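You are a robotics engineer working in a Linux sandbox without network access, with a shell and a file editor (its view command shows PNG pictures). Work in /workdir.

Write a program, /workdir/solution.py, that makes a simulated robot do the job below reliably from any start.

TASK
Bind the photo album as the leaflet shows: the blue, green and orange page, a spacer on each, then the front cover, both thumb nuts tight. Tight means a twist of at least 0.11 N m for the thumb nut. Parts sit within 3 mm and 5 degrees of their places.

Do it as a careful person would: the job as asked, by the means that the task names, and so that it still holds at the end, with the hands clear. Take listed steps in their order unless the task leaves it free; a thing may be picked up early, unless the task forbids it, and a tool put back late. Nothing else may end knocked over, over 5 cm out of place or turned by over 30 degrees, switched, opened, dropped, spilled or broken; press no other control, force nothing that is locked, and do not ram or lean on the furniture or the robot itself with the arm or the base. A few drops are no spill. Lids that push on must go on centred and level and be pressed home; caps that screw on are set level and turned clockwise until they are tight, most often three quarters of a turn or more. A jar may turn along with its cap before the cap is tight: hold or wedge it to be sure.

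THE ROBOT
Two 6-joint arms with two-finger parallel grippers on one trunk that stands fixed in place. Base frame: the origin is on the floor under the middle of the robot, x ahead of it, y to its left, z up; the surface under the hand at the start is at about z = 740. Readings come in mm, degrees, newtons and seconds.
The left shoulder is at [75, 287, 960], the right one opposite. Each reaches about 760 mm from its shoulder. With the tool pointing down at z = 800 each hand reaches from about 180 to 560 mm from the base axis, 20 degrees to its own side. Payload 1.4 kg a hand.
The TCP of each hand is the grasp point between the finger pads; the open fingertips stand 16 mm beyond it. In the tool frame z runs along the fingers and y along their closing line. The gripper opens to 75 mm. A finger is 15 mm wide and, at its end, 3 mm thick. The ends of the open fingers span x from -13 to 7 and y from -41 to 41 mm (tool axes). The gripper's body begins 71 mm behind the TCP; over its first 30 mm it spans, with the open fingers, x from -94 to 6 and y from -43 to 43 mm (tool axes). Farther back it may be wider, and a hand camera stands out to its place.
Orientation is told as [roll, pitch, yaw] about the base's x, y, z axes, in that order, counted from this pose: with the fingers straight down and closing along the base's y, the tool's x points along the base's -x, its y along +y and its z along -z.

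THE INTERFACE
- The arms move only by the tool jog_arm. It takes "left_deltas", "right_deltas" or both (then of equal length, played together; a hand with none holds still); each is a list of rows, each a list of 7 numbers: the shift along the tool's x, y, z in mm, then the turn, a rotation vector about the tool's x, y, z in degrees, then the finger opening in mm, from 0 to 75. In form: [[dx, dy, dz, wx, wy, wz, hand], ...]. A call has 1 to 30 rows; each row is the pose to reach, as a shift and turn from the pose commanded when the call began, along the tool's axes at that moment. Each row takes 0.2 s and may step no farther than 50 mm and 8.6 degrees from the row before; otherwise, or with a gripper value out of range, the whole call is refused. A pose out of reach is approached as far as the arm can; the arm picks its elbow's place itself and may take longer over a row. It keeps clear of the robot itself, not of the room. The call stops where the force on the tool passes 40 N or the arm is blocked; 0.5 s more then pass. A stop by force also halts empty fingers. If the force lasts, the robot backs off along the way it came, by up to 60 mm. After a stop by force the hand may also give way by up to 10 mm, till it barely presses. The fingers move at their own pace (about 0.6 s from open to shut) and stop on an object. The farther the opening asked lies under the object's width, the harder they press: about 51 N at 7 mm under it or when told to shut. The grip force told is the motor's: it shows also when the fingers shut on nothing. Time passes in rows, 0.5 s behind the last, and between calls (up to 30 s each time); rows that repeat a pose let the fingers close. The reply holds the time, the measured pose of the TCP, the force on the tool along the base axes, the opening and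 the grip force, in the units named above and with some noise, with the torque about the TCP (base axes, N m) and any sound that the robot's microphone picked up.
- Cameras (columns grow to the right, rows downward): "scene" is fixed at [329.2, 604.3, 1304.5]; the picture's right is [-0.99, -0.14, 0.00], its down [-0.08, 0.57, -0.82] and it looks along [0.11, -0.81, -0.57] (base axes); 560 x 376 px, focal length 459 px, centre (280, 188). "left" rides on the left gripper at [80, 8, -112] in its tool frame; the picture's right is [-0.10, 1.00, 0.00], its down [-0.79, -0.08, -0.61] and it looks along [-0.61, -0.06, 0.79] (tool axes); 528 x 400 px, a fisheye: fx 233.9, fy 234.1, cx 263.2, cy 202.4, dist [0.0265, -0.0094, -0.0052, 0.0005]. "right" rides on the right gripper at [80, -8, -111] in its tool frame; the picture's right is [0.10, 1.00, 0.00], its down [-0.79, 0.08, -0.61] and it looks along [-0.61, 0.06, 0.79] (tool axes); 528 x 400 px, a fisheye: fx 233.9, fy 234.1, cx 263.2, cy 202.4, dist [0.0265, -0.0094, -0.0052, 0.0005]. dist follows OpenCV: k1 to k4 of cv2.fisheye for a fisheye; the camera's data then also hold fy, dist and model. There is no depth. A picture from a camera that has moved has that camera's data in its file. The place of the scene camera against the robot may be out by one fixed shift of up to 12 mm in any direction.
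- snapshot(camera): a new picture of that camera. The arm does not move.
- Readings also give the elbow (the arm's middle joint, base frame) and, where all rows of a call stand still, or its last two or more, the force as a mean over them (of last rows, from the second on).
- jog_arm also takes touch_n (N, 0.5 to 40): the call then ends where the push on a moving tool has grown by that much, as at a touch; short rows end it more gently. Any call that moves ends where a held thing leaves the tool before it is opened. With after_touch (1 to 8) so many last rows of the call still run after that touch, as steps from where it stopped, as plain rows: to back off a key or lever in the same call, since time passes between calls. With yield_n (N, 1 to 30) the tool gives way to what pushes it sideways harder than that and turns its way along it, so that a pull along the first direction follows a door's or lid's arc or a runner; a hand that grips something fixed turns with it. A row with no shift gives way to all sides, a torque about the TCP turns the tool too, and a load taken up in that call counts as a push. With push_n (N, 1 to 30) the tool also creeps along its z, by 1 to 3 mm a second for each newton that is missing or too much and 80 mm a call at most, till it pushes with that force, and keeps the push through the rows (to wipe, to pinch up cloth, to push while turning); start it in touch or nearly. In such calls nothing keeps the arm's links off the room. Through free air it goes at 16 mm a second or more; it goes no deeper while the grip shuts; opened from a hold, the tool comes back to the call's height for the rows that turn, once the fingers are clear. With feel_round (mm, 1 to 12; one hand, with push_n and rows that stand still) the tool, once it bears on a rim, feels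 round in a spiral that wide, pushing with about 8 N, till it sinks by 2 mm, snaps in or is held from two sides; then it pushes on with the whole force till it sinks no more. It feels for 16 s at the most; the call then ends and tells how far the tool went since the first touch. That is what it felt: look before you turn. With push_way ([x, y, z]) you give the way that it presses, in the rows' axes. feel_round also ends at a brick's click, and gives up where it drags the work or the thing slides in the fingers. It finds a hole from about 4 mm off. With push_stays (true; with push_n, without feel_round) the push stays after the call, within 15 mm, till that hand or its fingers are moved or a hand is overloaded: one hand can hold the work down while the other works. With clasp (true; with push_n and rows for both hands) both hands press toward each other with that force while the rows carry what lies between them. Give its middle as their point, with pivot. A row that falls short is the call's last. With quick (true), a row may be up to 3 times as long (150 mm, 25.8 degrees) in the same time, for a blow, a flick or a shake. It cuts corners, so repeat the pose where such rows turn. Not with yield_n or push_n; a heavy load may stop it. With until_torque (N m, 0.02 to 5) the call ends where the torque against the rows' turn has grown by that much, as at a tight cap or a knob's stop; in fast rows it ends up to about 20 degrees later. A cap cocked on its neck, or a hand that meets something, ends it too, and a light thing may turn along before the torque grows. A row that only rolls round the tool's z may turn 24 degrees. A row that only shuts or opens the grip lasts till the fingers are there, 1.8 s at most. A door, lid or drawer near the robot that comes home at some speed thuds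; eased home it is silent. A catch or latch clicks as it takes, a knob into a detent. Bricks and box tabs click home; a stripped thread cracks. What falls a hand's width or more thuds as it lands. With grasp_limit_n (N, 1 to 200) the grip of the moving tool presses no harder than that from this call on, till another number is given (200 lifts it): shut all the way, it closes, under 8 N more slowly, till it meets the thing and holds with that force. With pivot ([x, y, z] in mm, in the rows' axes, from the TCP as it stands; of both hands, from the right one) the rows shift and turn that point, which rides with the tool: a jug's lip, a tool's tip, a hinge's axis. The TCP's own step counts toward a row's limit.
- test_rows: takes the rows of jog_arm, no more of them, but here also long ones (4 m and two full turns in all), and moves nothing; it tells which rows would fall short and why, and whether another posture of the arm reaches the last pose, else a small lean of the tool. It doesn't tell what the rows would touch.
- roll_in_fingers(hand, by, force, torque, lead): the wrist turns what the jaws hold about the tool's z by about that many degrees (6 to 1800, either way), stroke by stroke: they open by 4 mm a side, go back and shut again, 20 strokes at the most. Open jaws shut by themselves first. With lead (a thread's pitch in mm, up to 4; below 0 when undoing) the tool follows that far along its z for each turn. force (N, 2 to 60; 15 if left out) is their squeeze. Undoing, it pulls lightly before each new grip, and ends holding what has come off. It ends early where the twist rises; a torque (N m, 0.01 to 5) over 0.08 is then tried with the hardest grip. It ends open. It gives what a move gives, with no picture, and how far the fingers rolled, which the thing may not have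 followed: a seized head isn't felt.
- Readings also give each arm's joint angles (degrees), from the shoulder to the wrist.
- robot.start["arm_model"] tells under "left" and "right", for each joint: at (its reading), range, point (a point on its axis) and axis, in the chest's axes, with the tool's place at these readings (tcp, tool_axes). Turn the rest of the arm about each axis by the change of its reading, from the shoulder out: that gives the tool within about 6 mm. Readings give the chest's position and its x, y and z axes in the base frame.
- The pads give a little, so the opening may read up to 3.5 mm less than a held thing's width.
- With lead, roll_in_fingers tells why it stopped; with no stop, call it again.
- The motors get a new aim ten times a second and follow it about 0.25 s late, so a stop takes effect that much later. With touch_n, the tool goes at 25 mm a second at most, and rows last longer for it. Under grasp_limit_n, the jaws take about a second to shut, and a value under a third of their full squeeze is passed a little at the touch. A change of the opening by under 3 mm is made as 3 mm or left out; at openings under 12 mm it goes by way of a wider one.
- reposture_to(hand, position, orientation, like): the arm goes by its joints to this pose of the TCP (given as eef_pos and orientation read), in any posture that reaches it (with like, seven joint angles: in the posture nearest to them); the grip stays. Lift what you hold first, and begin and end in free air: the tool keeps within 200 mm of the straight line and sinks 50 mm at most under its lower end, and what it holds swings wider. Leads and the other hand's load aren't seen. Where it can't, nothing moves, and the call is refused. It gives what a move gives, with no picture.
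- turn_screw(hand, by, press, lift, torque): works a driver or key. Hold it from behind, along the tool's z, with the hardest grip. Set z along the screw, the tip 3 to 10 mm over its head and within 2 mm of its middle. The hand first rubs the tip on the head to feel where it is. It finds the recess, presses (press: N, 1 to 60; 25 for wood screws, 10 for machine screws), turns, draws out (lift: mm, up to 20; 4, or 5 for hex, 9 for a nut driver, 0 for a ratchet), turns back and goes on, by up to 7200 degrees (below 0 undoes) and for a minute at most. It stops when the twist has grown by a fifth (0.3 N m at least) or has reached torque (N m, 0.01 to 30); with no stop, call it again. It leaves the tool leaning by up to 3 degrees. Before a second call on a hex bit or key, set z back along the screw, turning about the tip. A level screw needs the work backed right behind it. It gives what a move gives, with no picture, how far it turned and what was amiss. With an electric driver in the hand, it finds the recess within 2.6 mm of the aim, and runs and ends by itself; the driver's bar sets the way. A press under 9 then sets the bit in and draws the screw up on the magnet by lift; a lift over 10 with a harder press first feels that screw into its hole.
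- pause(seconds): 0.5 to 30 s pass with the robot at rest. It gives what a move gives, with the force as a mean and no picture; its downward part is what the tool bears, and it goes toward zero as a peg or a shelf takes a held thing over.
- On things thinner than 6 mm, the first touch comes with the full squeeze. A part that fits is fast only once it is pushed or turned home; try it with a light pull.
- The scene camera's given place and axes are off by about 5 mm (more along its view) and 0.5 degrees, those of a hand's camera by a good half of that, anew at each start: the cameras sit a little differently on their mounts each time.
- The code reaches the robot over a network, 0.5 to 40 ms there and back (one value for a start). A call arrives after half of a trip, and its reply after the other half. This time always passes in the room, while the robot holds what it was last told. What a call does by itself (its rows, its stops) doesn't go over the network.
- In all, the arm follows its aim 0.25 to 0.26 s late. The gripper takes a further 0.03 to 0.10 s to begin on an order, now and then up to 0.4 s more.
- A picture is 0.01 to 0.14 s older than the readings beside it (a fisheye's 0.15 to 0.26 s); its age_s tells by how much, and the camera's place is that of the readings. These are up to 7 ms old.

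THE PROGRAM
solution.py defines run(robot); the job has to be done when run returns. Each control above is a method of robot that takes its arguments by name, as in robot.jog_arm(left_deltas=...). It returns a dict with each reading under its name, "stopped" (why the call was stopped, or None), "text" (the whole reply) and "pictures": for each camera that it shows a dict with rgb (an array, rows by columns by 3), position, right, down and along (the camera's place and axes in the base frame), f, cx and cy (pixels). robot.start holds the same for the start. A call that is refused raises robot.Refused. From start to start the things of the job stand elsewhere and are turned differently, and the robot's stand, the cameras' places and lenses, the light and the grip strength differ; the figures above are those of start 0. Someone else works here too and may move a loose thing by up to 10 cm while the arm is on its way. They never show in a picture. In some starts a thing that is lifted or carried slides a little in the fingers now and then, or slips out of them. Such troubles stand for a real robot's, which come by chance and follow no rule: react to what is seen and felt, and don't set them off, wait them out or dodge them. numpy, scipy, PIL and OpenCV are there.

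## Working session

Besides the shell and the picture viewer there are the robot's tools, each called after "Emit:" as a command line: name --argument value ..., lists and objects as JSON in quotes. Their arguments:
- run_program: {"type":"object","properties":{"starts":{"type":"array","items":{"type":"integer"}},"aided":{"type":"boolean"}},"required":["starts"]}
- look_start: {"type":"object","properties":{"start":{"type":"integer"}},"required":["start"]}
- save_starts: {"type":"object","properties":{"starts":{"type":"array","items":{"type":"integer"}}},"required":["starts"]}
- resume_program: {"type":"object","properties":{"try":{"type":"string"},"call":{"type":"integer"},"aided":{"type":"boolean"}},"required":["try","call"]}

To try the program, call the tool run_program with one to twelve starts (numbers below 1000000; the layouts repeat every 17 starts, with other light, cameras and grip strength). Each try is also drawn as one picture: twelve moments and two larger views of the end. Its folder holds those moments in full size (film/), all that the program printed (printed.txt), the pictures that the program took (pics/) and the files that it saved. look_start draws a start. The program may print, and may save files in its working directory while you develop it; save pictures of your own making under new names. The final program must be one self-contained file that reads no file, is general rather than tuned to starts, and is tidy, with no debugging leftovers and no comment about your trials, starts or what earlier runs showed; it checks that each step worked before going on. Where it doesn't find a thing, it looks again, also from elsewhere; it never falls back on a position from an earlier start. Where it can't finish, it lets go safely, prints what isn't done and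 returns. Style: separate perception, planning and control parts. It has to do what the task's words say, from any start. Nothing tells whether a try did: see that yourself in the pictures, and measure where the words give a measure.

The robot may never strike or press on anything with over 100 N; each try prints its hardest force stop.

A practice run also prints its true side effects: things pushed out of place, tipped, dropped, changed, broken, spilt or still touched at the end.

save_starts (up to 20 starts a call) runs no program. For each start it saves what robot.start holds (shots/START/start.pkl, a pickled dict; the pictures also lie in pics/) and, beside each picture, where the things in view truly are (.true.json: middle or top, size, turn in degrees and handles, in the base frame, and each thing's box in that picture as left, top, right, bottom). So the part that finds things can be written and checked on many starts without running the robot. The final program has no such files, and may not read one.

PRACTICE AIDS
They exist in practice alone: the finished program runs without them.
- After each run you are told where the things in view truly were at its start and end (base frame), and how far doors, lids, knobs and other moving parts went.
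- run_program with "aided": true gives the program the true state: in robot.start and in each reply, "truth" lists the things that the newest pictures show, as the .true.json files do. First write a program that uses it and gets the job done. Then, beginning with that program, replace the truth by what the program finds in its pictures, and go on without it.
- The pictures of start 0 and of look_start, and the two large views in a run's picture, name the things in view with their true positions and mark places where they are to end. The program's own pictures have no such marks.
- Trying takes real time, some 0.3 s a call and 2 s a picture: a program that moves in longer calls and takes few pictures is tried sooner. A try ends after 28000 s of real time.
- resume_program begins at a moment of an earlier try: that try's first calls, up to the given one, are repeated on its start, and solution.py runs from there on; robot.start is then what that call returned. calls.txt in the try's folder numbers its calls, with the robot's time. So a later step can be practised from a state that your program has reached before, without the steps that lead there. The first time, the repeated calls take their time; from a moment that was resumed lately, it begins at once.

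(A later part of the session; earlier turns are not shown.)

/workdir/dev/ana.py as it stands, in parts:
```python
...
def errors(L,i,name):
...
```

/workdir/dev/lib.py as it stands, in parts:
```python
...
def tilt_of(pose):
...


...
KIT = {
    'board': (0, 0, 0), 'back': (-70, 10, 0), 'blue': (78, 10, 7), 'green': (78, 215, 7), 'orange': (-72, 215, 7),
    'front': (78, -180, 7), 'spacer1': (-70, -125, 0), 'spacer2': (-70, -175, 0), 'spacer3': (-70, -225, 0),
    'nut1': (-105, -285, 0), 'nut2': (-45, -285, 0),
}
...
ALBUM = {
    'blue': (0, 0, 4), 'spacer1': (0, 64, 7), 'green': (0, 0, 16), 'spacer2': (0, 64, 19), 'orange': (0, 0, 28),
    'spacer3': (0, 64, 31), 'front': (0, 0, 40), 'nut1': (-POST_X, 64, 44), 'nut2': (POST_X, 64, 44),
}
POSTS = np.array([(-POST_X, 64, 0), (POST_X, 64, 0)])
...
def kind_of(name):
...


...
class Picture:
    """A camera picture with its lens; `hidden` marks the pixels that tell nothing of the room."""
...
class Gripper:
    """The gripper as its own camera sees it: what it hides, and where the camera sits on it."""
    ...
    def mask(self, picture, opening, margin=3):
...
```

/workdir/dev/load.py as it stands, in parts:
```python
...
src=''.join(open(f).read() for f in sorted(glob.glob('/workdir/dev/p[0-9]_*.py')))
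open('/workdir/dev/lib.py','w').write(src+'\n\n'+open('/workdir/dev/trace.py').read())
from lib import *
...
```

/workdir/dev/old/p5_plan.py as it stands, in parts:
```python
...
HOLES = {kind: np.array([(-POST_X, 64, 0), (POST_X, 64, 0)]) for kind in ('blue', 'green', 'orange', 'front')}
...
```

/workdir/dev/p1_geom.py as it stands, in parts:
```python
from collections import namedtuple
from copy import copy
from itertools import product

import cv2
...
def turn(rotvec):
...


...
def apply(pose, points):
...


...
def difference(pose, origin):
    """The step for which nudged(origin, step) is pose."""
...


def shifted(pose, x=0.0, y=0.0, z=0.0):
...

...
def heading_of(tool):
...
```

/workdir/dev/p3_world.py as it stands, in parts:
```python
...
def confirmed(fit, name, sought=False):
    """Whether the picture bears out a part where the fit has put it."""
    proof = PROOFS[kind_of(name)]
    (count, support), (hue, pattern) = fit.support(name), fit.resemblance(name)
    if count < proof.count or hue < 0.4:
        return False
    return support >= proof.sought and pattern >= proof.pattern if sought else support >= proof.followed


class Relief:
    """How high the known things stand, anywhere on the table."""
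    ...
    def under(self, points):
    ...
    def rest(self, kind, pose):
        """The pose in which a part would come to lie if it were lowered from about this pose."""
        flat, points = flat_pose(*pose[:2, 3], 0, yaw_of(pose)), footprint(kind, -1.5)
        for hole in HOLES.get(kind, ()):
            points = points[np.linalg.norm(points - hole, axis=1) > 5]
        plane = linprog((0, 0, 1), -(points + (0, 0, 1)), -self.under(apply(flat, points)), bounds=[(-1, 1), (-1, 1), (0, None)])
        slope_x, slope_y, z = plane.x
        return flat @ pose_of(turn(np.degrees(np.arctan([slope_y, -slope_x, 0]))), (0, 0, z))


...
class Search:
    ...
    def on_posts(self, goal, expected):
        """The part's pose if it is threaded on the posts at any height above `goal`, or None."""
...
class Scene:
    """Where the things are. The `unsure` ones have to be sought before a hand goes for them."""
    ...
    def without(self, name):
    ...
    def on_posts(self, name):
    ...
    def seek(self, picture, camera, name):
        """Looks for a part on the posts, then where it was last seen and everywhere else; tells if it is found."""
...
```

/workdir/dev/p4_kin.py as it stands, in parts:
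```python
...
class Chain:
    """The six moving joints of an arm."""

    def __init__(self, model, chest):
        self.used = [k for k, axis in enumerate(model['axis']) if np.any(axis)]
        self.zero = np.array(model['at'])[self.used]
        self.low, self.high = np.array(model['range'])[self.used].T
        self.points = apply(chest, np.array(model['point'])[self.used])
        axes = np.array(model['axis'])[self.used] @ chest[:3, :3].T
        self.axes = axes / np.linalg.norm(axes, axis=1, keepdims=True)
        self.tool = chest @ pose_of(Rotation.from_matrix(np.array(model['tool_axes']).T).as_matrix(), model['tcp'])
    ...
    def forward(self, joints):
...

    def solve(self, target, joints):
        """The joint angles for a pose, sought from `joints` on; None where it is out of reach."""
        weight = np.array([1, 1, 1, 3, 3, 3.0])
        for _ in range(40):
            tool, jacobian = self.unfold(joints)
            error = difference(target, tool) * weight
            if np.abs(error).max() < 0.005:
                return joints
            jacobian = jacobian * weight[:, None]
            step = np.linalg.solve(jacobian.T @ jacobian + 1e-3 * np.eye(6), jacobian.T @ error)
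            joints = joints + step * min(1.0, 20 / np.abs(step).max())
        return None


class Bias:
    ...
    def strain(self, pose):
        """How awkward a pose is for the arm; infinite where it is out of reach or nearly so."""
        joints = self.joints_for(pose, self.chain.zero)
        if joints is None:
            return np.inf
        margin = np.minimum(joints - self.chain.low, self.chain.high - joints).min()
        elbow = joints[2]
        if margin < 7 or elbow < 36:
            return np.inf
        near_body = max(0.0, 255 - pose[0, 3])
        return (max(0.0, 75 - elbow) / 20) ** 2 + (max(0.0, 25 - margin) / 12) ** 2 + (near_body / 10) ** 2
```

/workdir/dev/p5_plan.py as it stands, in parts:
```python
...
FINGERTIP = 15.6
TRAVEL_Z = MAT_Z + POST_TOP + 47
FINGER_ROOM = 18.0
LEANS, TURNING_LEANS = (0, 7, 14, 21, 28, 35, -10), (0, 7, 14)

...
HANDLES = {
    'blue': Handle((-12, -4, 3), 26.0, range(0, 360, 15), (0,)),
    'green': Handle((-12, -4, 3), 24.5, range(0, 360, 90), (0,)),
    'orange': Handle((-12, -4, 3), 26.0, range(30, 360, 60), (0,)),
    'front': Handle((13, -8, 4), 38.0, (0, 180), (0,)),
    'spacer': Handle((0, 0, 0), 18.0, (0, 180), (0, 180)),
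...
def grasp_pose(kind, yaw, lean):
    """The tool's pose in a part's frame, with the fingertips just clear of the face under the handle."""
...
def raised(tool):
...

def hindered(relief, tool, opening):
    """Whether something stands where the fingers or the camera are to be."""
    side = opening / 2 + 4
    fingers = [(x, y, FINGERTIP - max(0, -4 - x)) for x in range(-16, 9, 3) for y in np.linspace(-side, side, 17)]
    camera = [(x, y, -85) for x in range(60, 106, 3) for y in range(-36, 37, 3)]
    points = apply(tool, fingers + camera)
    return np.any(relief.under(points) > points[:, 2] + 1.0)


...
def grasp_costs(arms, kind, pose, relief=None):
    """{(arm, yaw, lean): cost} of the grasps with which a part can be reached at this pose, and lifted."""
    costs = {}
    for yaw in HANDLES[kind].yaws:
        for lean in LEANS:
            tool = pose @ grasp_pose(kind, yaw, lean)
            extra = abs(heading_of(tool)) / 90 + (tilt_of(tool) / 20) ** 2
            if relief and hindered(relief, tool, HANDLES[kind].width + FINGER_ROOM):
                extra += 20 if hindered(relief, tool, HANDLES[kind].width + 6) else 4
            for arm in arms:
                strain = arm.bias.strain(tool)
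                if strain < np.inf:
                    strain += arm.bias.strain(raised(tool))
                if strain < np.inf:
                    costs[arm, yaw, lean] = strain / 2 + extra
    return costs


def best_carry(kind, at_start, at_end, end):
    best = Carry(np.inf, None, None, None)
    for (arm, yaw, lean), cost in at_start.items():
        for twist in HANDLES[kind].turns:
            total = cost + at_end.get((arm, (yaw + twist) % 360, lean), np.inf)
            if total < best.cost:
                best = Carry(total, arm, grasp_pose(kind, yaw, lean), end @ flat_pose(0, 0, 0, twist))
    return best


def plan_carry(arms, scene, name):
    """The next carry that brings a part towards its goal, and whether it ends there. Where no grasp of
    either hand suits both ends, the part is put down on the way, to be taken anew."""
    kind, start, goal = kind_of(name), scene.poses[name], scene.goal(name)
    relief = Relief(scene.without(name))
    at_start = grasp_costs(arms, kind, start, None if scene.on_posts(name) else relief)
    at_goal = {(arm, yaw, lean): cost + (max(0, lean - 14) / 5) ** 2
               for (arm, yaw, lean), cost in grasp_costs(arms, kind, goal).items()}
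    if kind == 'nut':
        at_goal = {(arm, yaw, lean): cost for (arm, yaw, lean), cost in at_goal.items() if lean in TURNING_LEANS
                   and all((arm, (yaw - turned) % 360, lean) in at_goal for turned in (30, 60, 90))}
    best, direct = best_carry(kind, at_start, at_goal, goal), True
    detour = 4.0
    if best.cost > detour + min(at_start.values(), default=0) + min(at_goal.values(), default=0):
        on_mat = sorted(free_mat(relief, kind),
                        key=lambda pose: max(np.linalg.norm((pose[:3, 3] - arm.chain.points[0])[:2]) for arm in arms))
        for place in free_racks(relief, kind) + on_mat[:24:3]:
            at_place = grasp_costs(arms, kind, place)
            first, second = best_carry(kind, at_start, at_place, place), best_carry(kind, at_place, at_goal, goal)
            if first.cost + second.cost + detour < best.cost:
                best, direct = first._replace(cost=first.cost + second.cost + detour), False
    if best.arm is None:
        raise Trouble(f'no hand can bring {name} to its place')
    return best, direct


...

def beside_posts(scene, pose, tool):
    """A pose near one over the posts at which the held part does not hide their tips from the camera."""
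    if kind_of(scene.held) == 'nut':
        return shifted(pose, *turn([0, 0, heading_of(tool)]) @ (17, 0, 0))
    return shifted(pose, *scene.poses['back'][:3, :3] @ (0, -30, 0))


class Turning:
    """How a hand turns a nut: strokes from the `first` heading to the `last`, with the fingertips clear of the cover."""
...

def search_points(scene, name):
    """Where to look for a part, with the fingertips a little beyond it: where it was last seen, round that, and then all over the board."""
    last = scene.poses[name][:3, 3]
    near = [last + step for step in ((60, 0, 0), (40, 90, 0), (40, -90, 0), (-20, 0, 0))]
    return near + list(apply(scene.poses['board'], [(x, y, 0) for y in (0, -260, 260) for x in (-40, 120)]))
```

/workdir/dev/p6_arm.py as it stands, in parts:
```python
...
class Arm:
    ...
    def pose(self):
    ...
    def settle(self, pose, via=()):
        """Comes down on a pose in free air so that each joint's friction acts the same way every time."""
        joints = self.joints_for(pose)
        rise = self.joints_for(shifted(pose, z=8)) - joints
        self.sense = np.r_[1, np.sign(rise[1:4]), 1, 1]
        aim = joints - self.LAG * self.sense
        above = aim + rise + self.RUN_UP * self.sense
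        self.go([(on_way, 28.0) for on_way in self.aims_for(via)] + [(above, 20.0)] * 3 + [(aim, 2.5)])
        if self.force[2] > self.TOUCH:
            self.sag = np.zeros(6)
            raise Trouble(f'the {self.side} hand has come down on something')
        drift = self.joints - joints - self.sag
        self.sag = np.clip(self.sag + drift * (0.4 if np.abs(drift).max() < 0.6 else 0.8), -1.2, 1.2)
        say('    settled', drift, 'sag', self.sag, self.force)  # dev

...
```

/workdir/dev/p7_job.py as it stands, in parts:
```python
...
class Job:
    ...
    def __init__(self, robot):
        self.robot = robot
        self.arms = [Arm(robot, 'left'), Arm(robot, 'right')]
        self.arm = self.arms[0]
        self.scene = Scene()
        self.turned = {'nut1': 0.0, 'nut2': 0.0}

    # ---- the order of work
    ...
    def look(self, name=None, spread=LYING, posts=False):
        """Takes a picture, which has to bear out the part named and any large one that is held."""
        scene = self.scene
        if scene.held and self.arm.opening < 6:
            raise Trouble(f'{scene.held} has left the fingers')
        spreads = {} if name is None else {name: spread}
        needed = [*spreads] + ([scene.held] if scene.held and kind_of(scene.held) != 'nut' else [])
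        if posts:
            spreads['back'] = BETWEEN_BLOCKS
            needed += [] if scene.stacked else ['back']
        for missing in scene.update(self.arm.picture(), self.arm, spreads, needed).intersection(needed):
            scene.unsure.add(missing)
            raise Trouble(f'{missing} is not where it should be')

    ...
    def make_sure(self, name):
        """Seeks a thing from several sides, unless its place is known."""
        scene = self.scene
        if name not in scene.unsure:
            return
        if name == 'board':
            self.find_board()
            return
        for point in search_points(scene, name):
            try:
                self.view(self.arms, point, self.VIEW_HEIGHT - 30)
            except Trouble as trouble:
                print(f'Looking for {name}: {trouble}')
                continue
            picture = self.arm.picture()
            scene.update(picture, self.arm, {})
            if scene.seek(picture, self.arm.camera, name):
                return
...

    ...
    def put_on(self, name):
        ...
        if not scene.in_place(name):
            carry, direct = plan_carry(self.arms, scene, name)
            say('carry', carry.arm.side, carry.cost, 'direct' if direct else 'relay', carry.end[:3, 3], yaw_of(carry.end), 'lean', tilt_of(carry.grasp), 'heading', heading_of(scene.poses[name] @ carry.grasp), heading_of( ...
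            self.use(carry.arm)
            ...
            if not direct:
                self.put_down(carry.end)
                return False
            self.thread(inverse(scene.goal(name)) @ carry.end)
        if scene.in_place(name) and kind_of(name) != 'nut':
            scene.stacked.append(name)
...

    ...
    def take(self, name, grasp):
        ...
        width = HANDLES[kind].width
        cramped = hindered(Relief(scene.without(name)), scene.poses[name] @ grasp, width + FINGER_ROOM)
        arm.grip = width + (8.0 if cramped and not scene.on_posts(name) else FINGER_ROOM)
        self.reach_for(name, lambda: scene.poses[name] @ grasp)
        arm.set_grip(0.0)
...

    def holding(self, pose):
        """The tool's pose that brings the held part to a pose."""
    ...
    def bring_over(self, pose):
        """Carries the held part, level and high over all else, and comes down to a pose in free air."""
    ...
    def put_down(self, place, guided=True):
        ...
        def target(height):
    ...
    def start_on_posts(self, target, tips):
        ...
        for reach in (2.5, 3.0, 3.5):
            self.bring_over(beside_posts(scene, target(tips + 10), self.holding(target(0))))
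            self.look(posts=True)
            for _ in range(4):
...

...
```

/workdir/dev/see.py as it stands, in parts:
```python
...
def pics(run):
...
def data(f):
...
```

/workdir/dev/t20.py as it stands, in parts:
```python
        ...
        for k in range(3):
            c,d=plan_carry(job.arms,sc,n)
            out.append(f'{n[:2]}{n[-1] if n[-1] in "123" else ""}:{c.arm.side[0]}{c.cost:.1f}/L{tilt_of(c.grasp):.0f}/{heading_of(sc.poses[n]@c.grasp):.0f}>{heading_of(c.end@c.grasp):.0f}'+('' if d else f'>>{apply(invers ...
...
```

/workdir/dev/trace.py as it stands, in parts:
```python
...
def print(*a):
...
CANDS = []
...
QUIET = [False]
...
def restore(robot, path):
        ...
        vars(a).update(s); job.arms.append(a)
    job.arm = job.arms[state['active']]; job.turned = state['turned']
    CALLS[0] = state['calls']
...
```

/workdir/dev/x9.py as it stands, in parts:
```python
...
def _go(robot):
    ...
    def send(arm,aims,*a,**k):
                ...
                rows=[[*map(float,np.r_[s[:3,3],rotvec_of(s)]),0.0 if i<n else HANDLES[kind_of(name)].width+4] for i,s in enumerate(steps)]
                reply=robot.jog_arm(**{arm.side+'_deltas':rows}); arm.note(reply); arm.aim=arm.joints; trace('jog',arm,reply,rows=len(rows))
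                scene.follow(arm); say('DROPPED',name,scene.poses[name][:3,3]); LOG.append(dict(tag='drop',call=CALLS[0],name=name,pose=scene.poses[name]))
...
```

```bash
cd /workdir/dev; export OMP_NUM_THREADS=1 OPENBLAS_NUM_THREADS=1; mkdir -p old/v19; cp p*.py old/v19/; ls ../shots | tr '\n' ' '; (python t20.py 0 1 2 3 4 5 6 7 8 > o1.txt &  python t20.py 9 10 11 12 13 14 15 16 > o2.txt; wait); cat o1.txt o2.txt > plans_v19.txt; cut -c1-420 plans_v19.txt | sed 's/\[0 0s\] //' | head -17
```

```text
0 1 10 11 12 13 14 15 16 2 3 4 5 6 7 8 9 0 [484.0, -80.0] 10s v0/12/0.0 v0/12/0.0 v0/0/0.2 v0/0/0.0 bl:r5.5/L21/0>0 sp1:r0.5/L7/0>0 gr:l4.3/L14/0>0 sp2:r0.5/L7/0>0 or:l2.7/L14/-30>-30 sp3:r0.5/L7/0>0 fr:r2.6/L14/0>0 nu1:r0.6/L7/0>30 TrL0:120..-60 nu2:r1.5/L14/0>30 TrL7:120..-60
1 [434.0, 20.0] 14s v0/0/0.1 v0/0/0.0 v0/0/0.6 v0/0/0.0 bl:l3.1/L14/0>0 sp1:r1.8/L14/0>0 gr:l0.3/L7/0>0 sp2:r1.8/L14/0>0 or:l0.7/L0/30>30 sp3:r1.9/L14/0>0 fr:r1.1/L14/0>0 nu1:r1.7/L14/0>60 TlL0:45..-135 nu2:r4.4/L0/0>0>>[-115. -100.]0 nu2:l0.4/L7/0>0 TlL0:60..-120
2 [384.0, -30.0] 8s v-20/0/0.2 v0/0/0.0 v20/0/0.0 v0/0/0.0 bl:r1.1/L14/0>0 sp1:r0.0/L0/0>0 gr:l0.0/L0/0>0 sp2:r0.0/L0/0>0 or:l0.7/L0/30>30 sp3:r0.0/L0/0>0 fr:r0.2/L0/0>0 nu1:r0.7/L0/0>60 TlL0:45..-135 nu2:r0.7/L7/0>30 TlL0:45..-135
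3 [484.0, 70.0] 31s v0/0/0.2 v0/0/0.0 v0/12/0.1 v0/12/0.0 bl:l5.4/L21/0>0 sp1:l1.9/L14/0>0 gr:l1.3/L14/0>0 sp2:r5.1/L0/0>0>>[ -85. -100.]0 sp2:l0.9/L7/0>0 or:l0.7/L0/30>30 sp3:r5.1/L0/0>0>>[ -85. -100.]0 sp3:l0.9/L7/0>0 fr:r6.9/L21/0>0 nu1:r4.3/L0/0>0>>[-115. -100.]0 nu1:l0.3/L7/0>0 TlL0:60..-120 nu2:r4.3/L0/0>0>>[-115. -100.]0 nu2:l0.3/L7/0>0 TlL0:60..-120
4 [434.0, -30.0] 9s v0/0/0.4 v0/0/0.0 v0/0/0.1 v0/0/0.0 bl:r3.3/L14/0>0 sp1:r0.4/L7/0>0 gr:l0.4/L7/0>0 sp2:r0.4/L7/0>0 or:l0.7/L0/30>30 sp3:r0.4/L7/0>0 fr:r1.0/L14/0>0 nu1:r0.6/L7/0>30 TlL0:45..-135 nu2:r1.5/L14/0>30 TlL0:45..-135
5 [484.0, -80.0] 12s v0/12/0.0 v0/12/0.0 v0/0/0.2 v0/0/0.0 bl:r5.5/L21/0>0 sp1:r0.5/L7/0>0 gr:l4.3/L14/0>0 sp2:r0.5/L7/0>0 or:l2.7/L14/-30>-30 sp3:r0.5/L7/0>0 fr:r2.6/L14/0>0 nu1:r0.6/L7/0>30 TrL0:120..-60 nu2:r1.5/L14/0>30 TrL7:120..-60
6 [384.0, 70.0] 12s v-20/0/0.0 v0/0/0.0 v20/0/0.5 v0/0/0.0 bl:l0.3/L7/0>0 sp1:l0.1/L0/0>0 gr:l0.0/L0/0>0 sp2:l1.0/L7/0>0 or:l0.7/L0/30>30 sp3:r3.4/L14/0>0 fr:r0.6/L7/0>0 nu1:r2.2/L14/0>60 TlL0:45..-135 nu2:r4.0/L0/0>0>>[-115. -100.]0 nu2:l0.0/L0/0>0 TlL0:60..-120
7 [484.0, 120.0] 37s v0/0/0.0 v0/0/0.0 v20/12/0.0 v20/12/0.4 bl:l3.1/L14/0>0 sp1:l0.6/L7/0>0 gr:l1.3/L14/0>0 sp2:l1.9/L14/0>0 or:l0.7/L0/30>30 sp3:r4.7/L7/0>0>>[ -85. -130.]0 sp3:l0.4/L7/0>0 fr:r11.1/L28/0>0>>[ -70. -160.]0 fr:l2.1/L14/0>0 nu1:r4.2/L0/0>0>>[-115. -115.]0 nu1:l0.1/L0/0>0 TlL0:75..-105 nu2:r4.2/L0/0>0>>[-115. -115.]0 nu2:l0.1/L0/0>0 TlL0:75..-105
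8 [434.0, 70.0] 31s v0/0/0.0 v0/0/0.0 v40/12/0.0 v0/0/0.3 bl:l1.4/L14/0>0 sp1:l0.6/L7/0>0 gr:l0.3/L7/0>0 sp2:l2.4/L14/0>0 or:l0.7/L0/30>30 sp3:r4.2/L0/0>0>>[ -85. -100.]0 sp3:l0.2/L0/0>0 fr:r10.7/L7/-12>120>>[  78. -180.]-60 fr:r2.8/L14/-60>0 nu1:r4.0/L0/0>0>>[-115. -100.]0 nu1:l0.0/L0/0>0 TlL0:60..-120 nu2:r4.0/L0/0>0>>[-115. -100.]0 nu2:l0.0/L0/0>0 TlL0:60..-120
9 [484.0, 70.0] 31s v0/0/0.1 v0/0/0.0 v0/12/0.1 v0/12/0.0 bl:l5.4/L21/0>0 sp1:l1.9/L14/0>0 gr:l1.3/L14/0>0 sp2:r5.1/L0/0>0>>[ -85. -100.]0 sp2:l0.9/L7/0>0 or:l0.7/L0/30>30 sp3:r5.1/L0/0>0>>[ -85. -100.]0 sp3:l0.9/L7/0>0 fr:r6.9/L21/0>0 nu1:r4.3/L0/0>0>>[-115. -100.]0 nu1:l0.3/L7/0>0 TlL0:60..-120 nu2:r4.3/L0/0>0>>[-115. -100.]0 nu2:l0.3/L7/0>0 TlL0:60..-120
10 [484.0, -80.0] 11s v0/12/0.0 v0/12/0.0 v0/0/0.2 v0/0/0.0 bl:r5.5/L21/0>0 sp1:r0.5/L7/0>0 gr:l4.3/L14/0>0 sp2:r0.5/L7/0>0 or:l2.7/L14/-30>-30 sp3:r0.5/L7/0>0 fr:r2.6/L14/0>0 nu1:r0.6/L7/0>30 TrL0:120..-60 nu2:r1.5/L14/0>30 TrL7:120..-60
11 [434.0, -30.0] 9s v0/0/0.4 v0/0/0.0 v0/0/0.1 v0/0/0.0 bl:r3.3/L14/0>0 sp1:r0.4/L7/0>0 gr:l0.4/L7/0>0 sp2:r0.4/L7/0>0 or:l0.7/L0/30>30 sp3:r0.4/L7/0>0 fr:r1.0/L7/0>0 nu1:r0.6/L7/0>30 TlL0:45..-135 nu2:r1.5/L14/0>30 TlL0:45..-135
12 [484.0, -30.0] 42s v0/12/0.0 v0/0/0.1 v0/0/0.6 v0/0/0.0 bl:r12.8/L28/15>15 sp1:r1.5/L14/0>0 gr:l1.9/L14/0>0 sp2:r1.5/L14/0>0 or:l1.3/L7/30>30 sp3:r1.6/L14/0>0 fr:r3.2/L14/0>0 nu1:r1.3/L7/0>30 TlL0:45..-135 nu2:r4.9/L14/0>90 TlL7:45..-135
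13 [384.0, 70.0] 15s v-20/0/0.0 v0/0/0.0 v20/0/0.5 v0/0/0.0 bl:l0.3/L7/0>0 sp1:l0.1/L0/0>0 gr:l0.0/L0/0>0 sp2:l1.0/L7/0>0 or:l0.7/L0/30>30 sp3:r3.4/L14/0>0 fr:r0.5/L7/0>0 nu1:r2.2/L14/0>60 TlL0:45..-135 nu2:r4.0/L0/0>0>>[-115. -100.]0 nu2:l0.0/L0/0>0 TlL0:60..-120
14 [384.0, 20.0] 17s v-20/0/0.1 v0/0/0.0 v20/0/0.1 v0/0/0.0 bl:l1.1/L14/0>0 sp1:r0.6/L7/0>0 gr:l0.0/L0/0>0 sp2:r0.6/L7/0>0 or:l0.7/L0/30>30 sp3:r0.7/L7/0>0 fr:r6.4/L0/-25>-60>>[  78. -180.]120 fr:r1.3/L0/120>0 nu1:r1.1/L7/0>60 TlL0:45..-135 nu2:r1.9/L14/0>60 TlL0:45..-135
15 [434.0, 70.0] 22s v0/0/0.0 v0/0/0.0 v40/12/0.0 v0/0/0.3 bl:l1.4/L14/0>0 sp1:l0.6/L7/0>0 gr:l0.3/L7/0>0 sp2:l2.4/L14/0>0 or:l0.7/L0/30>30 sp3:r4.2/L0/0>0>>[ -85. -100.]0 sp3:l0.2/L0/0>0 fr:r2.1/L14/0>0 nu1:r4.0/L0/0>0>>[-115. -100.]0 nu1:l0.0/L0/0>0 TlL0:60..-120 nu2:r4.0/L0/0>0>>[-115. -100.]0 nu2:l0.0/L0/0>0 TlL0:60..-120
16 [384.0, 20.0] 7s v-20/0/0.0 v0/0/0.0 v20/0/0.1 v0/0/0.0 bl:l1.1/L14/0>0 sp1:r0.6/L7/0>0 gr:l0.0/L0/0>0 sp2:r0.6/L7/0>0 or:l0.7/L0/30>30 sp3:r0.7/L7/0>0 fr:r0.3/L7/0>0 nu1:r1.1/L7/0>60 TlL0:45..-135 nu2:r1.9/L14/0>60 TlL0:45..-135
```

```bash
cd /workdir/dev; export OMP_NUM_THREADS=1 OPENBLAS_NUM_THREADS=1; cat > /tmp/e1.py <<'E'
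import re
def sub(f,a,b,n=1):
    s=open(f).read(); assert s.count(a)==n,(f,a,s.count(a)); open(f,'w').write(s.replace(a,b))
# A
sub('p3_world.py',"""    if count < proof.count or hue < 0.4:
        return False""","""    if count < proof.count or (hue < 0.4 and name != 'back'):
        return False""")
sub('p7_job.py',"needed += [] if scene.stacked else ['back']","needed += ['back'] if scene.held and not scene.stacked else []")
# B
sub('p6_arm.py',"-1.2, 1.2)","-3.0, 3.0)")
# C
sub('p4_kin.py','''    def solve(self, target, joints):''','''    def clearance(self, joints):
        """How far the hand keeps from the robot's trunk and from the arm's own shoulder."""
        balls = apply(self.forward(joints), self.HAND)
        to_trunk = np.linalg.norm(np.maximum(balls[:, ::2] - self.TRUNK_EDGE, 0), axis=1)
        to_shoulder = np.linalg.norm((balls - self.points[0])[:, :2], axis=1) - self.SHOULDER_RADIUS
        return min(*to_trunk, *to_shoulder) - self.BALL_RADIUS

    def solve(self, target, joints):''')
sub('p4_kin.py','''    """The six moving joints of an arm."""
''','''    """The six moving joints of an arm. For its clearance the hand counts as a few balls (tool frame)."""
    HAND, BALL_RADIUS = ((80, 0, -112), (-75, 0, -90), (0, 41, -90), (0, -41, -90), (0, 22, 0), (0, -22, 0)), 19.0
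    TRUNK_EDGE, SHOULDER_RADIUS = (170.0, 850.0), 62.0
''')
sub('p4_kin.py','''        elbow = joints[2]
        if margin < 7 or elbow < 36:
            return np.inf
        near_body = max(0.0, 255 - pose[0, 3])
        return (max(0.0, 75 - elbow) / 20) ** 2 + (max(0.0, 25 - margin) / 12) ** 2 + (near_body / 10) ** 2
''','''        elbow, clearance = joints[2], self.chain.clearance(joints)
        if margin < 7 or elbow < 36 or clearance < 8:
            return np.inf
        return np.sum(np.maximum(0, ((75 - elbow) / 20, (25 - margin) / 12, (25 - clearance) / 10)) ** 2)
''')
# E
sub('p5_plan.py','''def hindered(relief, tool, opening):
    """Whether something stands where the fingers or the camera are to be."""
    side = opening / 2 + 4
    fingers = [(x, y, FINGERTIP - max(0, -4 - x)) for x in range(-16, 9, 3) for y in np.linspace(-side, side, 17)]
    camera = [(x, y, -85) for x in range(60, 106, 3) for y in range(-36, 37, 3)]
    points = apply(tool, fingers + camera)
    return np.any(relief.under(points) > points[:, 2] + 1.0)
''','''@cache
def hand_underside(width, room):
    """Points under the camera and the fingers, which widen upward, as they open by `room` round a handle."""
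    x, y = np.mgrid[-46:10:2, -room / 2:24:2].reshape(2, -1)
    z = np.minimum(np.interp(x + 1.5, *Gripper.PAD_EDGE[::-1, ::2].T), np.interp(y - 1.5, *Gripper.BACK_EDGE[:, 1:].T))
    finger = np.c_[x, y + (width + room) / 2, z]
    camera = [(x, y, -85) for x in range(60, 106, 3) for y in range(-36, 37, 3)]
    return np.vstack([finger, finger * (1, -1, 1), camera])


def hindered(relief, kind, tool, room):
    """Whether something stands where the fingers or the camera are to be."""
    points = apply(tool, hand_underside(HANDLES[kind].width, room))
    return np.any(relief.under(points) > points[:, 2] + 1.0)
''')
sub('p1_geom.py',"from copy import copy\n","from copy import copy\nfrom functools import cache\n")
sub('p5_plan.py',"FINGER_ROOM = 18.0\n","FINGER_ROOM, LEAST_ROOM = 18.0, 8.0\n")
sub('p5_plan.py','''            if relief and hindered(relief, tool, HANDLES[kind].width + FINGER_ROOM):
                extra += 20 if hindered(relief, tool, HANDLES[kind].width + 6) else 4
''','''            if relief and hindered(relief, kind, tool, FINGER_ROOM):
                extra += 20 if hindered(relief, kind, tool, LEAST_ROOM) else 4
''')
sub('p7_job.py','''        cramped = hindered(Relief(scene.without(name)), scene.poses[name] @ grasp, width + FINGER_ROOM)
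        arm.grip = width + (8.0 if cramped and not scene.on_posts(name) else FINGER_ROOM)
''','''        cramped = hindered(Relief(scene.without(name)), kind, scene.poses[name] @ grasp, FINGER_ROOM)
        arm.grip = width + (LEAST_ROOM if cramped and not scene.on_posts(name) else FINGER_ROOM)
''')
# D
sub('p5_plan.py','''def beside_posts(scene, pose, tool):
    """A pose near one over the posts at which the held part does not hide their tips from the camera."""
    if kind_of(scene.held) == 'nut':
        return shifted(pose, *turn([0, 0, heading_of(tool)]) @ (17, 0, 0))
    return shifted(pose, *scene.poses['back'][:3, :3] @ (0, -30, 0))


''','')
sub('p5_plan.py','''def best_carry(kind''','''def step_aside(scene, kind, tool):
    """The shift from a pose over the posts to one at which the held part does not hide their tips from the camera."""
    if kind == 'nut':
        return turn([0, 0, heading_of(tool)]) @ (17, 0, 0)
    return scene.poses['back'][:3, :3] @ (0, -30, 0)


def threading_costs(arms, scene, name):
    """The costs of the grasps with which a part can be put on the posts, and a nut be given a quarter turn."""
    kind, goal, costs = kind_of(name), scene.goal(name), {}
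    reachable = grasp_costs(arms, kind, goal)
    for (arm, yaw, lean), cost in reachable.items():
        tool = goal @ grasp_pose(kind, yaw, lean)
        can_turn = lean in TURNING_LEANS and all((arm, (yaw - by) % 360, lean) in reachable for by in (30, 60, 90))
        if (kind != 'nut' or can_turn) and arm.bias.strain(raised(shifted(tool, *step_aside(scene, kind, tool)))) < np.inf:
            costs[arm, yaw, lean] = cost + (max(0, lean - 14) / 5) ** 2
    return costs


def best_carry(kind''')
sub('p5_plan.py','''def plan_carry(arms, scene, name):
    """The next carry that brings a part towards its goal, and whether it ends there. Where no grasp of
    either hand suits both ends, the part is put down on the way, to be taken anew."""''','''def plan_carry(arms, scene, name, failed):
    """The next carry that brings a part towards its goal, and whether it ends there. Where no grasp of
    either hand suits both ends, the part is put down on the way, to be taken anew. Grasps like those of
    the `failed` carries count as worse."""''')
sub('p5_plan.py','''    at_goal = {(arm, yaw, lean): cost + (max(0, lean - 14) / 5) ** 2
               for (arm, yaw, lean), cost in grasp_costs(arms, kind, goal).items()}
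    if kind == 'nut':
        at_goal = {(arm, yaw, lean): cost for (arm, yaw, lean), cost in at_goal.items() if lean in TURNING_LEANS
                   and all((arm, (yaw - turned) % 360, lean) in at_goal for turned in (30, 60, 90))}
''','''    for (arm, yaw, lean), carry in product(at_start, failed):
        unlike = np.linalg.norm(difference(grasp_pose(kind, yaw, lean), carry.grasp)[3:])
        at_start[arm, yaw, lean] += 2.0 * (arm is carry.arm) * np.exp(-unlike / 20)
    at_goal = threading_costs(arms, scene, name)
''')
sub('p7_job.py','''            self.bring_over(beside_posts(scene, target(tips + 10), self.holding(target(0))))
''','''            self.bring_over(shifted(target(tips + 10), *step_aside(scene, kind_of(name), self.holding(target(0)))))
''')
sub('p7_job.py','''            carry, direct = plan_carry(self.arms, scene, name)
''','''            carry, direct = plan_carry(self.arms, scene, name, self.tried[name])
            self.tried[name].append(carry)
''')
sub('p7_job.py','''                self.put_down(carry.end)
                return False
''','''                self.put_down(carry.end)
                self.tried[name].clear()
                return False
''')
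sub('p7_job.py',"""        self.turned = {'nut1': 0.0, 'nut2': 0.0}
""","""        self.tried = {name: [] for name in ALBUM}
        self.turned = {'nut1': 0.0, 'nut2': 0.0}
""")
sub('t20.py',"plan_carry(job.arms,sc,n)","plan_carry(job.arms,sc,n,[])")
sub('trace.py',"job.turned = state['turned']","job.turned = state['turned']; job.tried = {name: [] for name in ALBUM}; job.searches = 0")
sub('x9.py',"arm.aim=arm.joints;","arm.aim=aims[n+1];")
E
python /tmp/e1.py; cat > cmp20.py <<'E'
import re,sys
def rd(fs): return {l.split()[2]:re.sub(r'\[\s*(-?\d+)\.\s+(-?\d+)\.\]',r'[\1,\2]',l).split()[6:] for f in fs for l in open(f)}
a,b=rd([sys.argv[1]]),rd(['o1.txt','o2.txt'])
strip=lambda w:re.sub(r'\d+\.\d','',w)
for k in b:
    x=[w for w in a[k] if strip(w) not in map(strip,b[k])]; y=[w for w in b[k] if strip(w) not in map(strip,a[k])]
    if x or y: print(k,x,'->',y)
E
(python t20.py 0 1 2 3 4 5 6 7 8 > o1.txt &  python t20.py 9 10 11 12 13 14 15 16 > o2.txt; wait); python cmp20.py plans_v19.txt
```

```text
0 ['gr:l4.3/L14/0>0', 'or:l2.7/L14/-30>-30'] -> ['gr:l4.7/L21/0>0', 'or:l4.9/L21/-30>-30']
2 ['v-20/0/0.2', 'v20/0/0.0', 'bl:r1.1/L14/0>0'] -> ['bl:r1.2/L7/0>0']
5 ['gr:l4.3/L14/0>0', 'or:l2.7/L14/-30>-30'] -> ['gr:l4.7/L21/0>0', 'or:l4.9/L21/-30>-30']
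6 ['v-20/0/0.0', 'v20/0/0.5', 'nu1:r2.2/L14/0>60', 'nu2:r4.0/L0/0>0>>[-115,-100]0'] -> ['v0/12/0.0', 'nu1:r2.9/L14/60>60', 'nu2:r4.0/L0/0>0>>[-85,-100]0']
8 ['v40/12/0.0'] -> ['v0/12/0.0']
10 ['gr:l4.3/L14/0>0', 'or:l2.7/L14/-30>-30'] -> ['gr:l4.7/L21/0>0', 'or:l4.9/L21/-30>-30']
12 ['nu2:r4.9/L14/0>90'] -> ['nu2:r6.6/L14/0>0>>[-115,125]0', 'nu2:l0.7/L7/0>0']
13 ['v-20/0/0.0', 'v20/0/0.5', 'nu1:r2.2/L14/0>60', 'nu2:r4.0/L0/0>0>>[-115,-100]0'] -> ['v0/12/0.0', 'nu1:r2.9/L14/60>60', 'nu2:r4.0/L0/0>0>>[-85,-100]0']
14 ['v-20/0/0.1', 'v20/0/0.1', 'bl:l1.1/L14/0>0', 'nu1:r1.1/L7/0>60'] -> ['bl:l1.1/L7/0>0', 'nu1:r1.7/L0/0>150']
15 ['v40/12/0.0'] -> ['v0/12/0.0']
16 ['v-20/0/0.0', 'v20/0/0.1', 'bl:l1.1/L14/0>0', 'nu1:r1.1/L7/0>60'] -> ['bl:l1.1/L7/0>0', 'nu1:r1.7/L0/0>150']
```

```bash
cd /workdir/dev; cat mkdrops.py t51.py t52.py; grep -n "found nut2" -B14 ../runs/019_start170/detail.txt | head -40 | cut -c1-200
```

```text
# dataset of search pictures: (label, name, others, last, file, mount, opening, camera, truth centre, truth yaw, truth tilt)
from ana import *
cases=[]
for run in sorted(glob.glob('/workdir/runs/01[67]*')):
    L,P=pics(run); dropped=[]
    for i,d in enumerate(L):
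        if d['tag']!='drop': continue
        name=d['name']; dropped.append(name); seen=set()
        for k in range(i+1,len(L)):
            e=L[k]
            if e['tag']=='drop' or len(seen)==3 and e['call'] not in seen: break
            if e['tag']!='look' or e['stats'] or e['call'] in seen or e['room'][1]<0.4: continue
            seen.add(e['call'])
            T=next((x['reply']['truth'] for x in L[k:] if x['tag']=='jog'),None)
            b=[t for t in T if 'board' in t['name']]
            if not b: continue
            B=true_pose(b[0]); B[2,3]=749; M=e['poses']['board']@inverse(B)
            poses={o:p for o,p in e['poses'].items() if o not in dropped}
            truths=[(t,M@true_pose(t)) for t in T if any(w in t['name'] for w in ('page','front','spacer','nut'))]
            used=set()
            for o in list(poses):
                if o in ('board','back'): continue
                c=[j for j,(t,p) in enumerate(truths) if WORD[kind_of(o)] in t['name'] and np.linalg.norm((p-poses[o])[:2,3])<8]
                if c: used.add(c[0])
                elif 'left' : 
                    u=Picture(data(P[e['call']])).project(apply(inverse(e['camera']),poses[o][:3,3]))
                    if 40<u[0]<490 and 0<u[1]<260 and kind_of(o) in ('nut','spacer'): poses.pop(o)
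            rest=[j for j in range(len(truths)) if j not in used]
            mine=sorted([j for j in rest if WORD[kind_of(name)] in truths[j][0]['name']],key=lambda j:np.linalg.norm((truths[j][1]-d['pose'])[:2,3]))
            if not mine: continue
            for j in rest:
                t,p=truths[j]
                if j==mine[0]: continue
                kind='nut' if 'nut' in t['name'] else 'spacer' if 'spacer' in t['name'] else None
                free=[o for o in KIT if kind_of(o)==kind and o not in poses and o!=name]
                if free: poses[free[0]]=p
            t,p=truths[mine[0]]
            cases.append(dict(label=f"{run.split('start')[-1]}/{e['call']}",name=name,others=poses,last=d['pose'],file=P[e['call']],mount=e['mount'],opening=e['opening'],camera=e['camera'],centre=apply(M,t['centre']),yaw=yaw_of(p),tilt=t['tilt'],height=t['size'][2],n=len(seen)-1))
pickle.dump(cases,open('drops.pkl','wb')); print(len(cases))
from t53 import *
import multiprocessing as mp
QUIET[0]=True
def one(c):
    name=c['name']; scene=Scene(); scene.poses={**c['others'],name:c['last']}; scene.unsure={name}
    pic=pic_of(c); CANDS.clear(); t0=time.time()
    ok=scene.seek(pic,c['camera'],name); dt=time.time()-t0
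    err=lambda pose:apply(pose,(0,0,c['height']/2))-c['centre']
    out=[(stats,np.linalg.norm(err(pose)),thr,pose) for nm,pose,stats,thr,st in CANDS]
    p=scene.poses[name]
    u=pic.project(apply(inverse(c['camera']),c['centre']))
    return c['label'],name,c['n'],c['tilt'],(err(p),tilt_of(p),wrap(yaw_of(p)-c['yaw'],180)) if ok else None,out,dt,bool(pic.shows(u))
if __name__=='__main__':
    cv2.setNumThreads(0)
    sel=[c for c in C if len(sys.argv)<2 or c['label'] in sys.argv or kind_of(c['name']) in sys.argv]
    with mp.Pool(2) as p: R=p.map(one,sel,1)
    pickle.dump(R,open('seek.pkl','wb'))
import pickle,sys,numpy as np
R=pickle.load(open('seek.pkl','rb')); f=lambda v:' '.join(f'{x:.2f}' if abs(x)<1.01 else f'{x:.0f}' for x in v)
ok=0; G=[]
for label,name,n,tilt,res,out,dt,shown in R:
    good=[o for o in out if o[1]<4]; bad=[o for o in out if o[1]>=15 and o[0][0]>=10]
    key=lambda o:o[0][1]+o[0][3]+o[0][4]
    g=max(good,key=key) if good else None; b=max(bad,key=key) if bad else None
    fine=res is not None and np.linalg.norm(res[0])<3.5
    ok+=fine
    if not fine or 'all' in sys.argv: print(label,name,'vis' if shown else 'HID','t',tilt,'|',None if res is None else (res[0].round().tolist(),round(res[1]),round(res[2])),'| good',None if g is None else f(g[0]),'| bad',None if b is None else (f(b[0]),round(b[1])),f'{dt:.0f}s')
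print(ok,'of',len(R))
508-[382 828s] DROPPED nut2 [463.53   5.09 833.18]
509-[384 830s] PRINT Trying to put on nut2: dropped on purpose
510-[386 832s] ===== put on nut2
511-[389 840s]   look l cam [-0.5  0.9 -0.2  0.1 -0.2  0.1] room 954 0.65
512-[389 840s]   candidate nut2 [468.44   0.24 787.  ] 0.26 0.0 [42.    0.87  0.97  0.88  0.91]
513-[389 840s]   candidate nut2 [462.26  -0.37 793.  ] 0.26 45.0 [50.    0.33  0.97  0.72  0.78]
514-[389 840s]   candidate nut2 [511.9   -6.41 749.01] 0.26 0.07 [34.    0.53  0.96  0.55  0.97]
515-[389 840s]   candidate nut2 [511.89  -6.42 749.  ] 0.26 0.0 [34.    0.53  0.96  0.55  0.97]
516-[389 840s]   candidate nut2 [512.01  -6.49 749.01] 0.26 0.05 [35.    0.52  0.96  0.55  0.97]
517-[389 840s]   candidate nut2 [507.44  -1.58 749.01] 0.26 0.0 [34.    0.46  0.97  0.65  0.94]
518-[389 840s]   candidate nut2 [507.66  -1.58 749.  ] 0.26 0.0 [34.    0.46  0.97  0.64  0.94]
519-[389 840s]   candidate nut2 [508.18  -1.24 749.01] 0.26 0.05 [37.    0.49  0.97  0.66  0.94]
520-[389 840s]   candidate nut2 [468.21   0.27 787.  ] 0.26 0.0 [43.    0.87  0.97  0.88  0.91]
521-[389 840s]   candidate nut2 [462.09  -0.27 793.  ] 0.26 45.0 [50.    0.33  0.97  0.72  0.77]
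522:[389 840s] found nut2 [508.18  -1.24 749.01] 0.26 0.05 moved [ 44.57  -6.56 -85.36  -0.03   1.02 -29.41]
--
530-[398 872s]   candidate nut2 [503.91   5.54 749.01] 0.26 0.0 [36.    0.52  0.94  0.5   0.98]
531-[398 872s]   candidate nut2 [503.93   5.58 749.  ] 0.26 0.0 [37.    0.51  0.94  0.51  0.98]
532-[398 872s]   candidate nut2 [503.84   5.51 749.  ] 0.26 0.0 [37.    0.52  0.94  0.51  0.99]
533-[398 872s]   candidate nut2 [463.85  -2.6  793.  ] 0.26 45.0 [51.    0.46  0.97  0.84  0.91]
534-[398 872s]   candidate nut2 [467.43   2.07 787.  ] 0.26 0.0 [41.    0.91  0.96  0.85  0.95]
535-[398 872s]   candidate nut2 [461.79   0.49 793.  ] 0.26 45.0 [52.    0.31  0.96  0.67  0.81]
536-[398 872s]   candidate nut2 [504.35   7.32 749.01] 0.26 0.04 [39.    0.5   0.94  0.58  0.99]
537-[398 872s]   candidate nut2 [504.37   7.18 749.  ] 0.26 0.0 [38.    0.52  0.94  0.58  0.99]
538-[398 872s]   candidate nut2 [504.18   6.39 749.  ] 0.26 0.0 [38.    0.53  0.94  0.56  0.99]
539-[398 872s]   candidate nut2 [503.12   7.94 749.  ] 0.26 0.0 [36.    0.5   0.95  0.62  0.99]
540-[398 872s]   candidate nut2 [503.12   7.94 749.  ] 0.26 0.0 [36.    0.5   0.95  0.62  0.99]
541-[398 872s]   candidate nut2 [503.74   7.74 749.  ] 0.26 0.0 [37.    0.5   0.95  0.58  0.99]
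542-[398 872s]   candidate nut2 [ 629.9 -228.4  748. ] 0.26 43.26 [38.    0.54  0.97  0.81  0.67]
543-[398 872s]   candidate nut2 [ 575.15 -190.55  787.  ] 0.26 0.0 [48.    0.26  0.97  0.81  0.74]
544:[398 872s] found nut2 [503.74   7.74 749.  ] 0.26 0.0 moved [-4.45  8.97  0.    0.   -0.   -0.  ]
--
560-[412 920s]   candidate nut2 [504.92   4.58 749.01] 0.26 0.0 [34.    0.55  0.94  0.5   0.99]
561-[412 920s]   candidate nut2 [504.89   4.89 749.01] 0.26 0.0 [36.    0.53  0.94  0.5   0.99]
562-[412 920s]   candidate nut2 [464.02  -2.92 793.  ] 0.26 45.0 [50.    0.51  0.97  0.83  0.92]
563-[412 920s]   candidate nut2 [467.6    1.87 787.  ] 0.26 0.0 [42.    0.91  0.97  0.85  0.95]
564-[412 920s]   candidate nut2 [461.92   0.66 793.  ] 0.26 45.0 [53.    0.27  0.96  0.65  0.78]
565-[412 920s]   candidate nut2 [505.28   5.5  749.01] 0.26 0.04 [38.    0.52  0.94  0.53  0.99]
566-[412 920s]   candidate nut2 [505.58   5.74 749.  ] 0.26 0.0 [36.    0.53  0.94  0.52  0.99]
567-[412 920s]   candidate nut2 [505.42   5.23 749.01] 0.26 0.0 [37.    0.54  0.94  0.49  0.99]
```

```bash
cd /workdir/dev; export OMP_NUM_THREADS=1 OPENBLAS_NUM_THREADS=1; cat > /tmp/e2.py <<'E'
exec(open('/tmp/e1.py').read().split('# A')[0])
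sub('p3_world.py','''        for hole in HOLES.get(kind, ()):
            points = points[np.linalg.norm(points - hole, axis=1) > 5]
        plane = linprog((0, 0, 1), -(points + (0, 0, 1)), -self.under(apply(flat, points)), bounds=[(-1, 1), (-1, 1), (0, None)])
        slope_x, slope_y, z = plane.x
''','''        heights = self.under(apply(flat, points))
        if kind == 'nut':
            return shifted(flat, z=heights[np.linalg.norm(points, axis=1) < 5].max())
        solid = np.linalg.norm(points[:, None] - HOLES.get(kind, POSTS), axis=2).min(1) > 5
        slope_x, slope_y, z = linprog((0, 0, 1), -(points[solid] + (0, 0, 1)), -heights[solid],
                                      bounds=[(-1, 1), (-1, 1), (0, None)]).x
''')
sub('p5_plan.py','''            extra = abs(heading_of(tool)) / 90 + (tilt_of(tool) / 20) ** 2
''','''            quarters = abs(heading_of(tool)) / 90
            extra = max(quarters, quarters ** 2) + (tilt_of(tool) / 20) ** 2
''')
sub('p5_plan.py','''def search_points(scene, name):
    """Where to look for a part, with the fingertips a little beyond it: where it was last seen, round that, and then all over the board."""
    last = scene.poses[name][:3, 3]
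    near = [last + step for step in ((60, 0, 0), (40, 90, 0), (40, -90, 0), (-20, 0, 0))]
    return near + list(apply(scene.poses['board'], [(x, y, 0) for y in (0, -260, 260) for x in (-40, 120)]))
''','''def search_points(scene, name, attempt):
    """Where to look for a part, with the fingertips a little beyond it: round where it was last seen,
    beginning elsewhere at each attempt, and then all over the board."""
    near = scene.poses[name][:3, 3] + np.roll([(60, 0, 0), (40, 90, 0), (40, -90, 0), (-20, 0, 0)], -attempt, axis=0)
    return [*near, *apply(scene.poses['board'], [(x, y, 0) for y in (0, -260, 260) for x in (-40, 120)])]
''')
sub('p7_job.py','''        for point in search_points(scene, name):
''','''        self.searches[name] += 1
        for point in search_points(scene, name, self.searches[name] - 1):
''')
sub('p7_job.py','''        self.tried = {name: [] for name in ALBUM}
''','''        self.tried, self.searches = {name: [] for name in ALBUM}, dict.fromkeys(KIT, 0)
''')
sub('trace.py',"job.searches = 0","job.searches = dict.fromkeys(KIT, 0)")
E
python /tmp/e2.py; cat > t60.py <<'E'
# t60.py RUN NAME call... : redo the search on logged pictures
from ana import *
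L,P=pics(sys.argv[1]); name=sys.argv[2]; QUIET[0]=True
for call in map(int,sys.argv[3:]):
    i=[k for k,e in enumerate(L) if e['tag']=='look' and e['call']==call][-1]; e=L[i]
    pic=Picture(data(P[call])); Gripper(e['mount']).mask(pic,e['opening'])
    last=[x['poses'][name] for x in L[:i] if x['tag']=='look' and name in x['poses']][-1]
    sc=Scene(); sc.poses={**e['poses'],name:last}; sc.unsure={name}; CANDS.clear()
    ok=sc.seek(pic,e['camera'],name)
    e['poses']={**e['poses'],name:sc.poses[name]}
    print(call,ok,sc.poses[name][:3,3],tilt_of(sc.poses[name]),errors(L,i,name))
E
python t60.py 019_start170 nut2 389 398 412 423 434; python t51.py nut; python t52.py | cut -c1-200
```

```text
[0 0s] 389 True [461.88   1.   792.98] 0.0 [ -0.6    0.13  -0.02   0.     0.   -29.  ]
[0 0s] 398 True [462.12   1.16 792.94] 0.0 [ -0.36   0.28  -0.06   0.     0.   -29.  ]
[0 0s] 412 True [462.12   1.16 792.95] 0.0 [ -0.36   0.28  -0.05   0.     0.   -29.  ]
[0 0s] 423 True [462.21   1.1  792.99] 0.0 [ -0.27   0.22  -0.01   0.     0.   -29.  ]
[0 0s] 434 True [462.11   1.06 792.93] 0.0 [ -0.38   0.18  -0.07   0.     0.   -29.  ]
1/39 nut2 vis t 0 | None | good None | bad ('34 0.39 0.95 0.62 0.59', 181) 5s
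1/42 nut2 vis t 0 | None | good None | bad ('34 0.37 0.97 0.88 0.44', 238) 5s
1/45 nut2 HID t 0 | None | good None | bad ('27 0.52 0.94 0.60 0.92', 228) 5s
1/62 nut1 vis t 0 | None | good 51 0.57 0.98 0.80 0.38 | bad ('36 0.34 0.97 0.87 0.47', 220) 5s
1/65 nut1 vis t 0 | ([-71.0, -50.0, -13.0], 0, -57) | good 49 0.55 0.98 0.81 0.43 | bad ('17 0.47 0.94 0.84 0.97', 88) 5s
1/68 nut1 HID t 0 | None | good None | bad ('30 0.30 0.97 0.87 0.57', 214) 5s
0/53 nut1 vis t 90 | None | good None | bad ('45 0.29 0.98 0.80 1.00', 346) 5s
0/57 nut1 vis t 90 | None | good None | bad ('47 0.25 0.97 0.74 1.00', 356) 5s
0/60 nut1 vis t 90 | None | good None | bad ('48 0.24 0.94 0.75 0.87', 256) 5s
102/36 nut2 vis t 0 | None | good None | bad ('36 0.33 0.97 0.83 0.96', 198) 5s
102/40 nut2 vis t 0 | None | good None | bad ('45 0.26 0.97 0.77 1.00', 411) 5s
102/43 nut2 vis t 0 | None | good None | bad ('44 0.24 0.97 0.83 0.91', 219) 5s
109/62 nut1 vis t 180 | ([-4.0, 1.0, 0.0], 0, 27) | good 35 0.67 0.97 0.91 0.97 | bad ('31 0.55 0.96 0.89 0.89', 50) 5s
109/65 nut1 vis t 180 | ([-5.0, 1.0, 0.0], 0, 27) | good None | bad ('49 0.50 0.92 0.90 0.85', 58) 5s
109/68 nut1 vis t 180 | ([-3.0, 2.0, 0.0], 0, 27) | good None | bad ('38 0.52 0.92 0.88 0.94', 128) 5s
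19/54 nut1 vis t 0 | None | good None | bad ('45 0.26 0.96 0.78 0.96', 386) 5s
19/57 nut1 vis t 0 | None | good None | bad ('35 0.33 0.98 0.90 0.70', 261) 5s
2/51 nut1 HID t 180 | None | good 9 0.59 0.96 0.79 0.89 | bad ('11 0.70 0.95 0.64 0.92', 182) 5s
33 of 51
```

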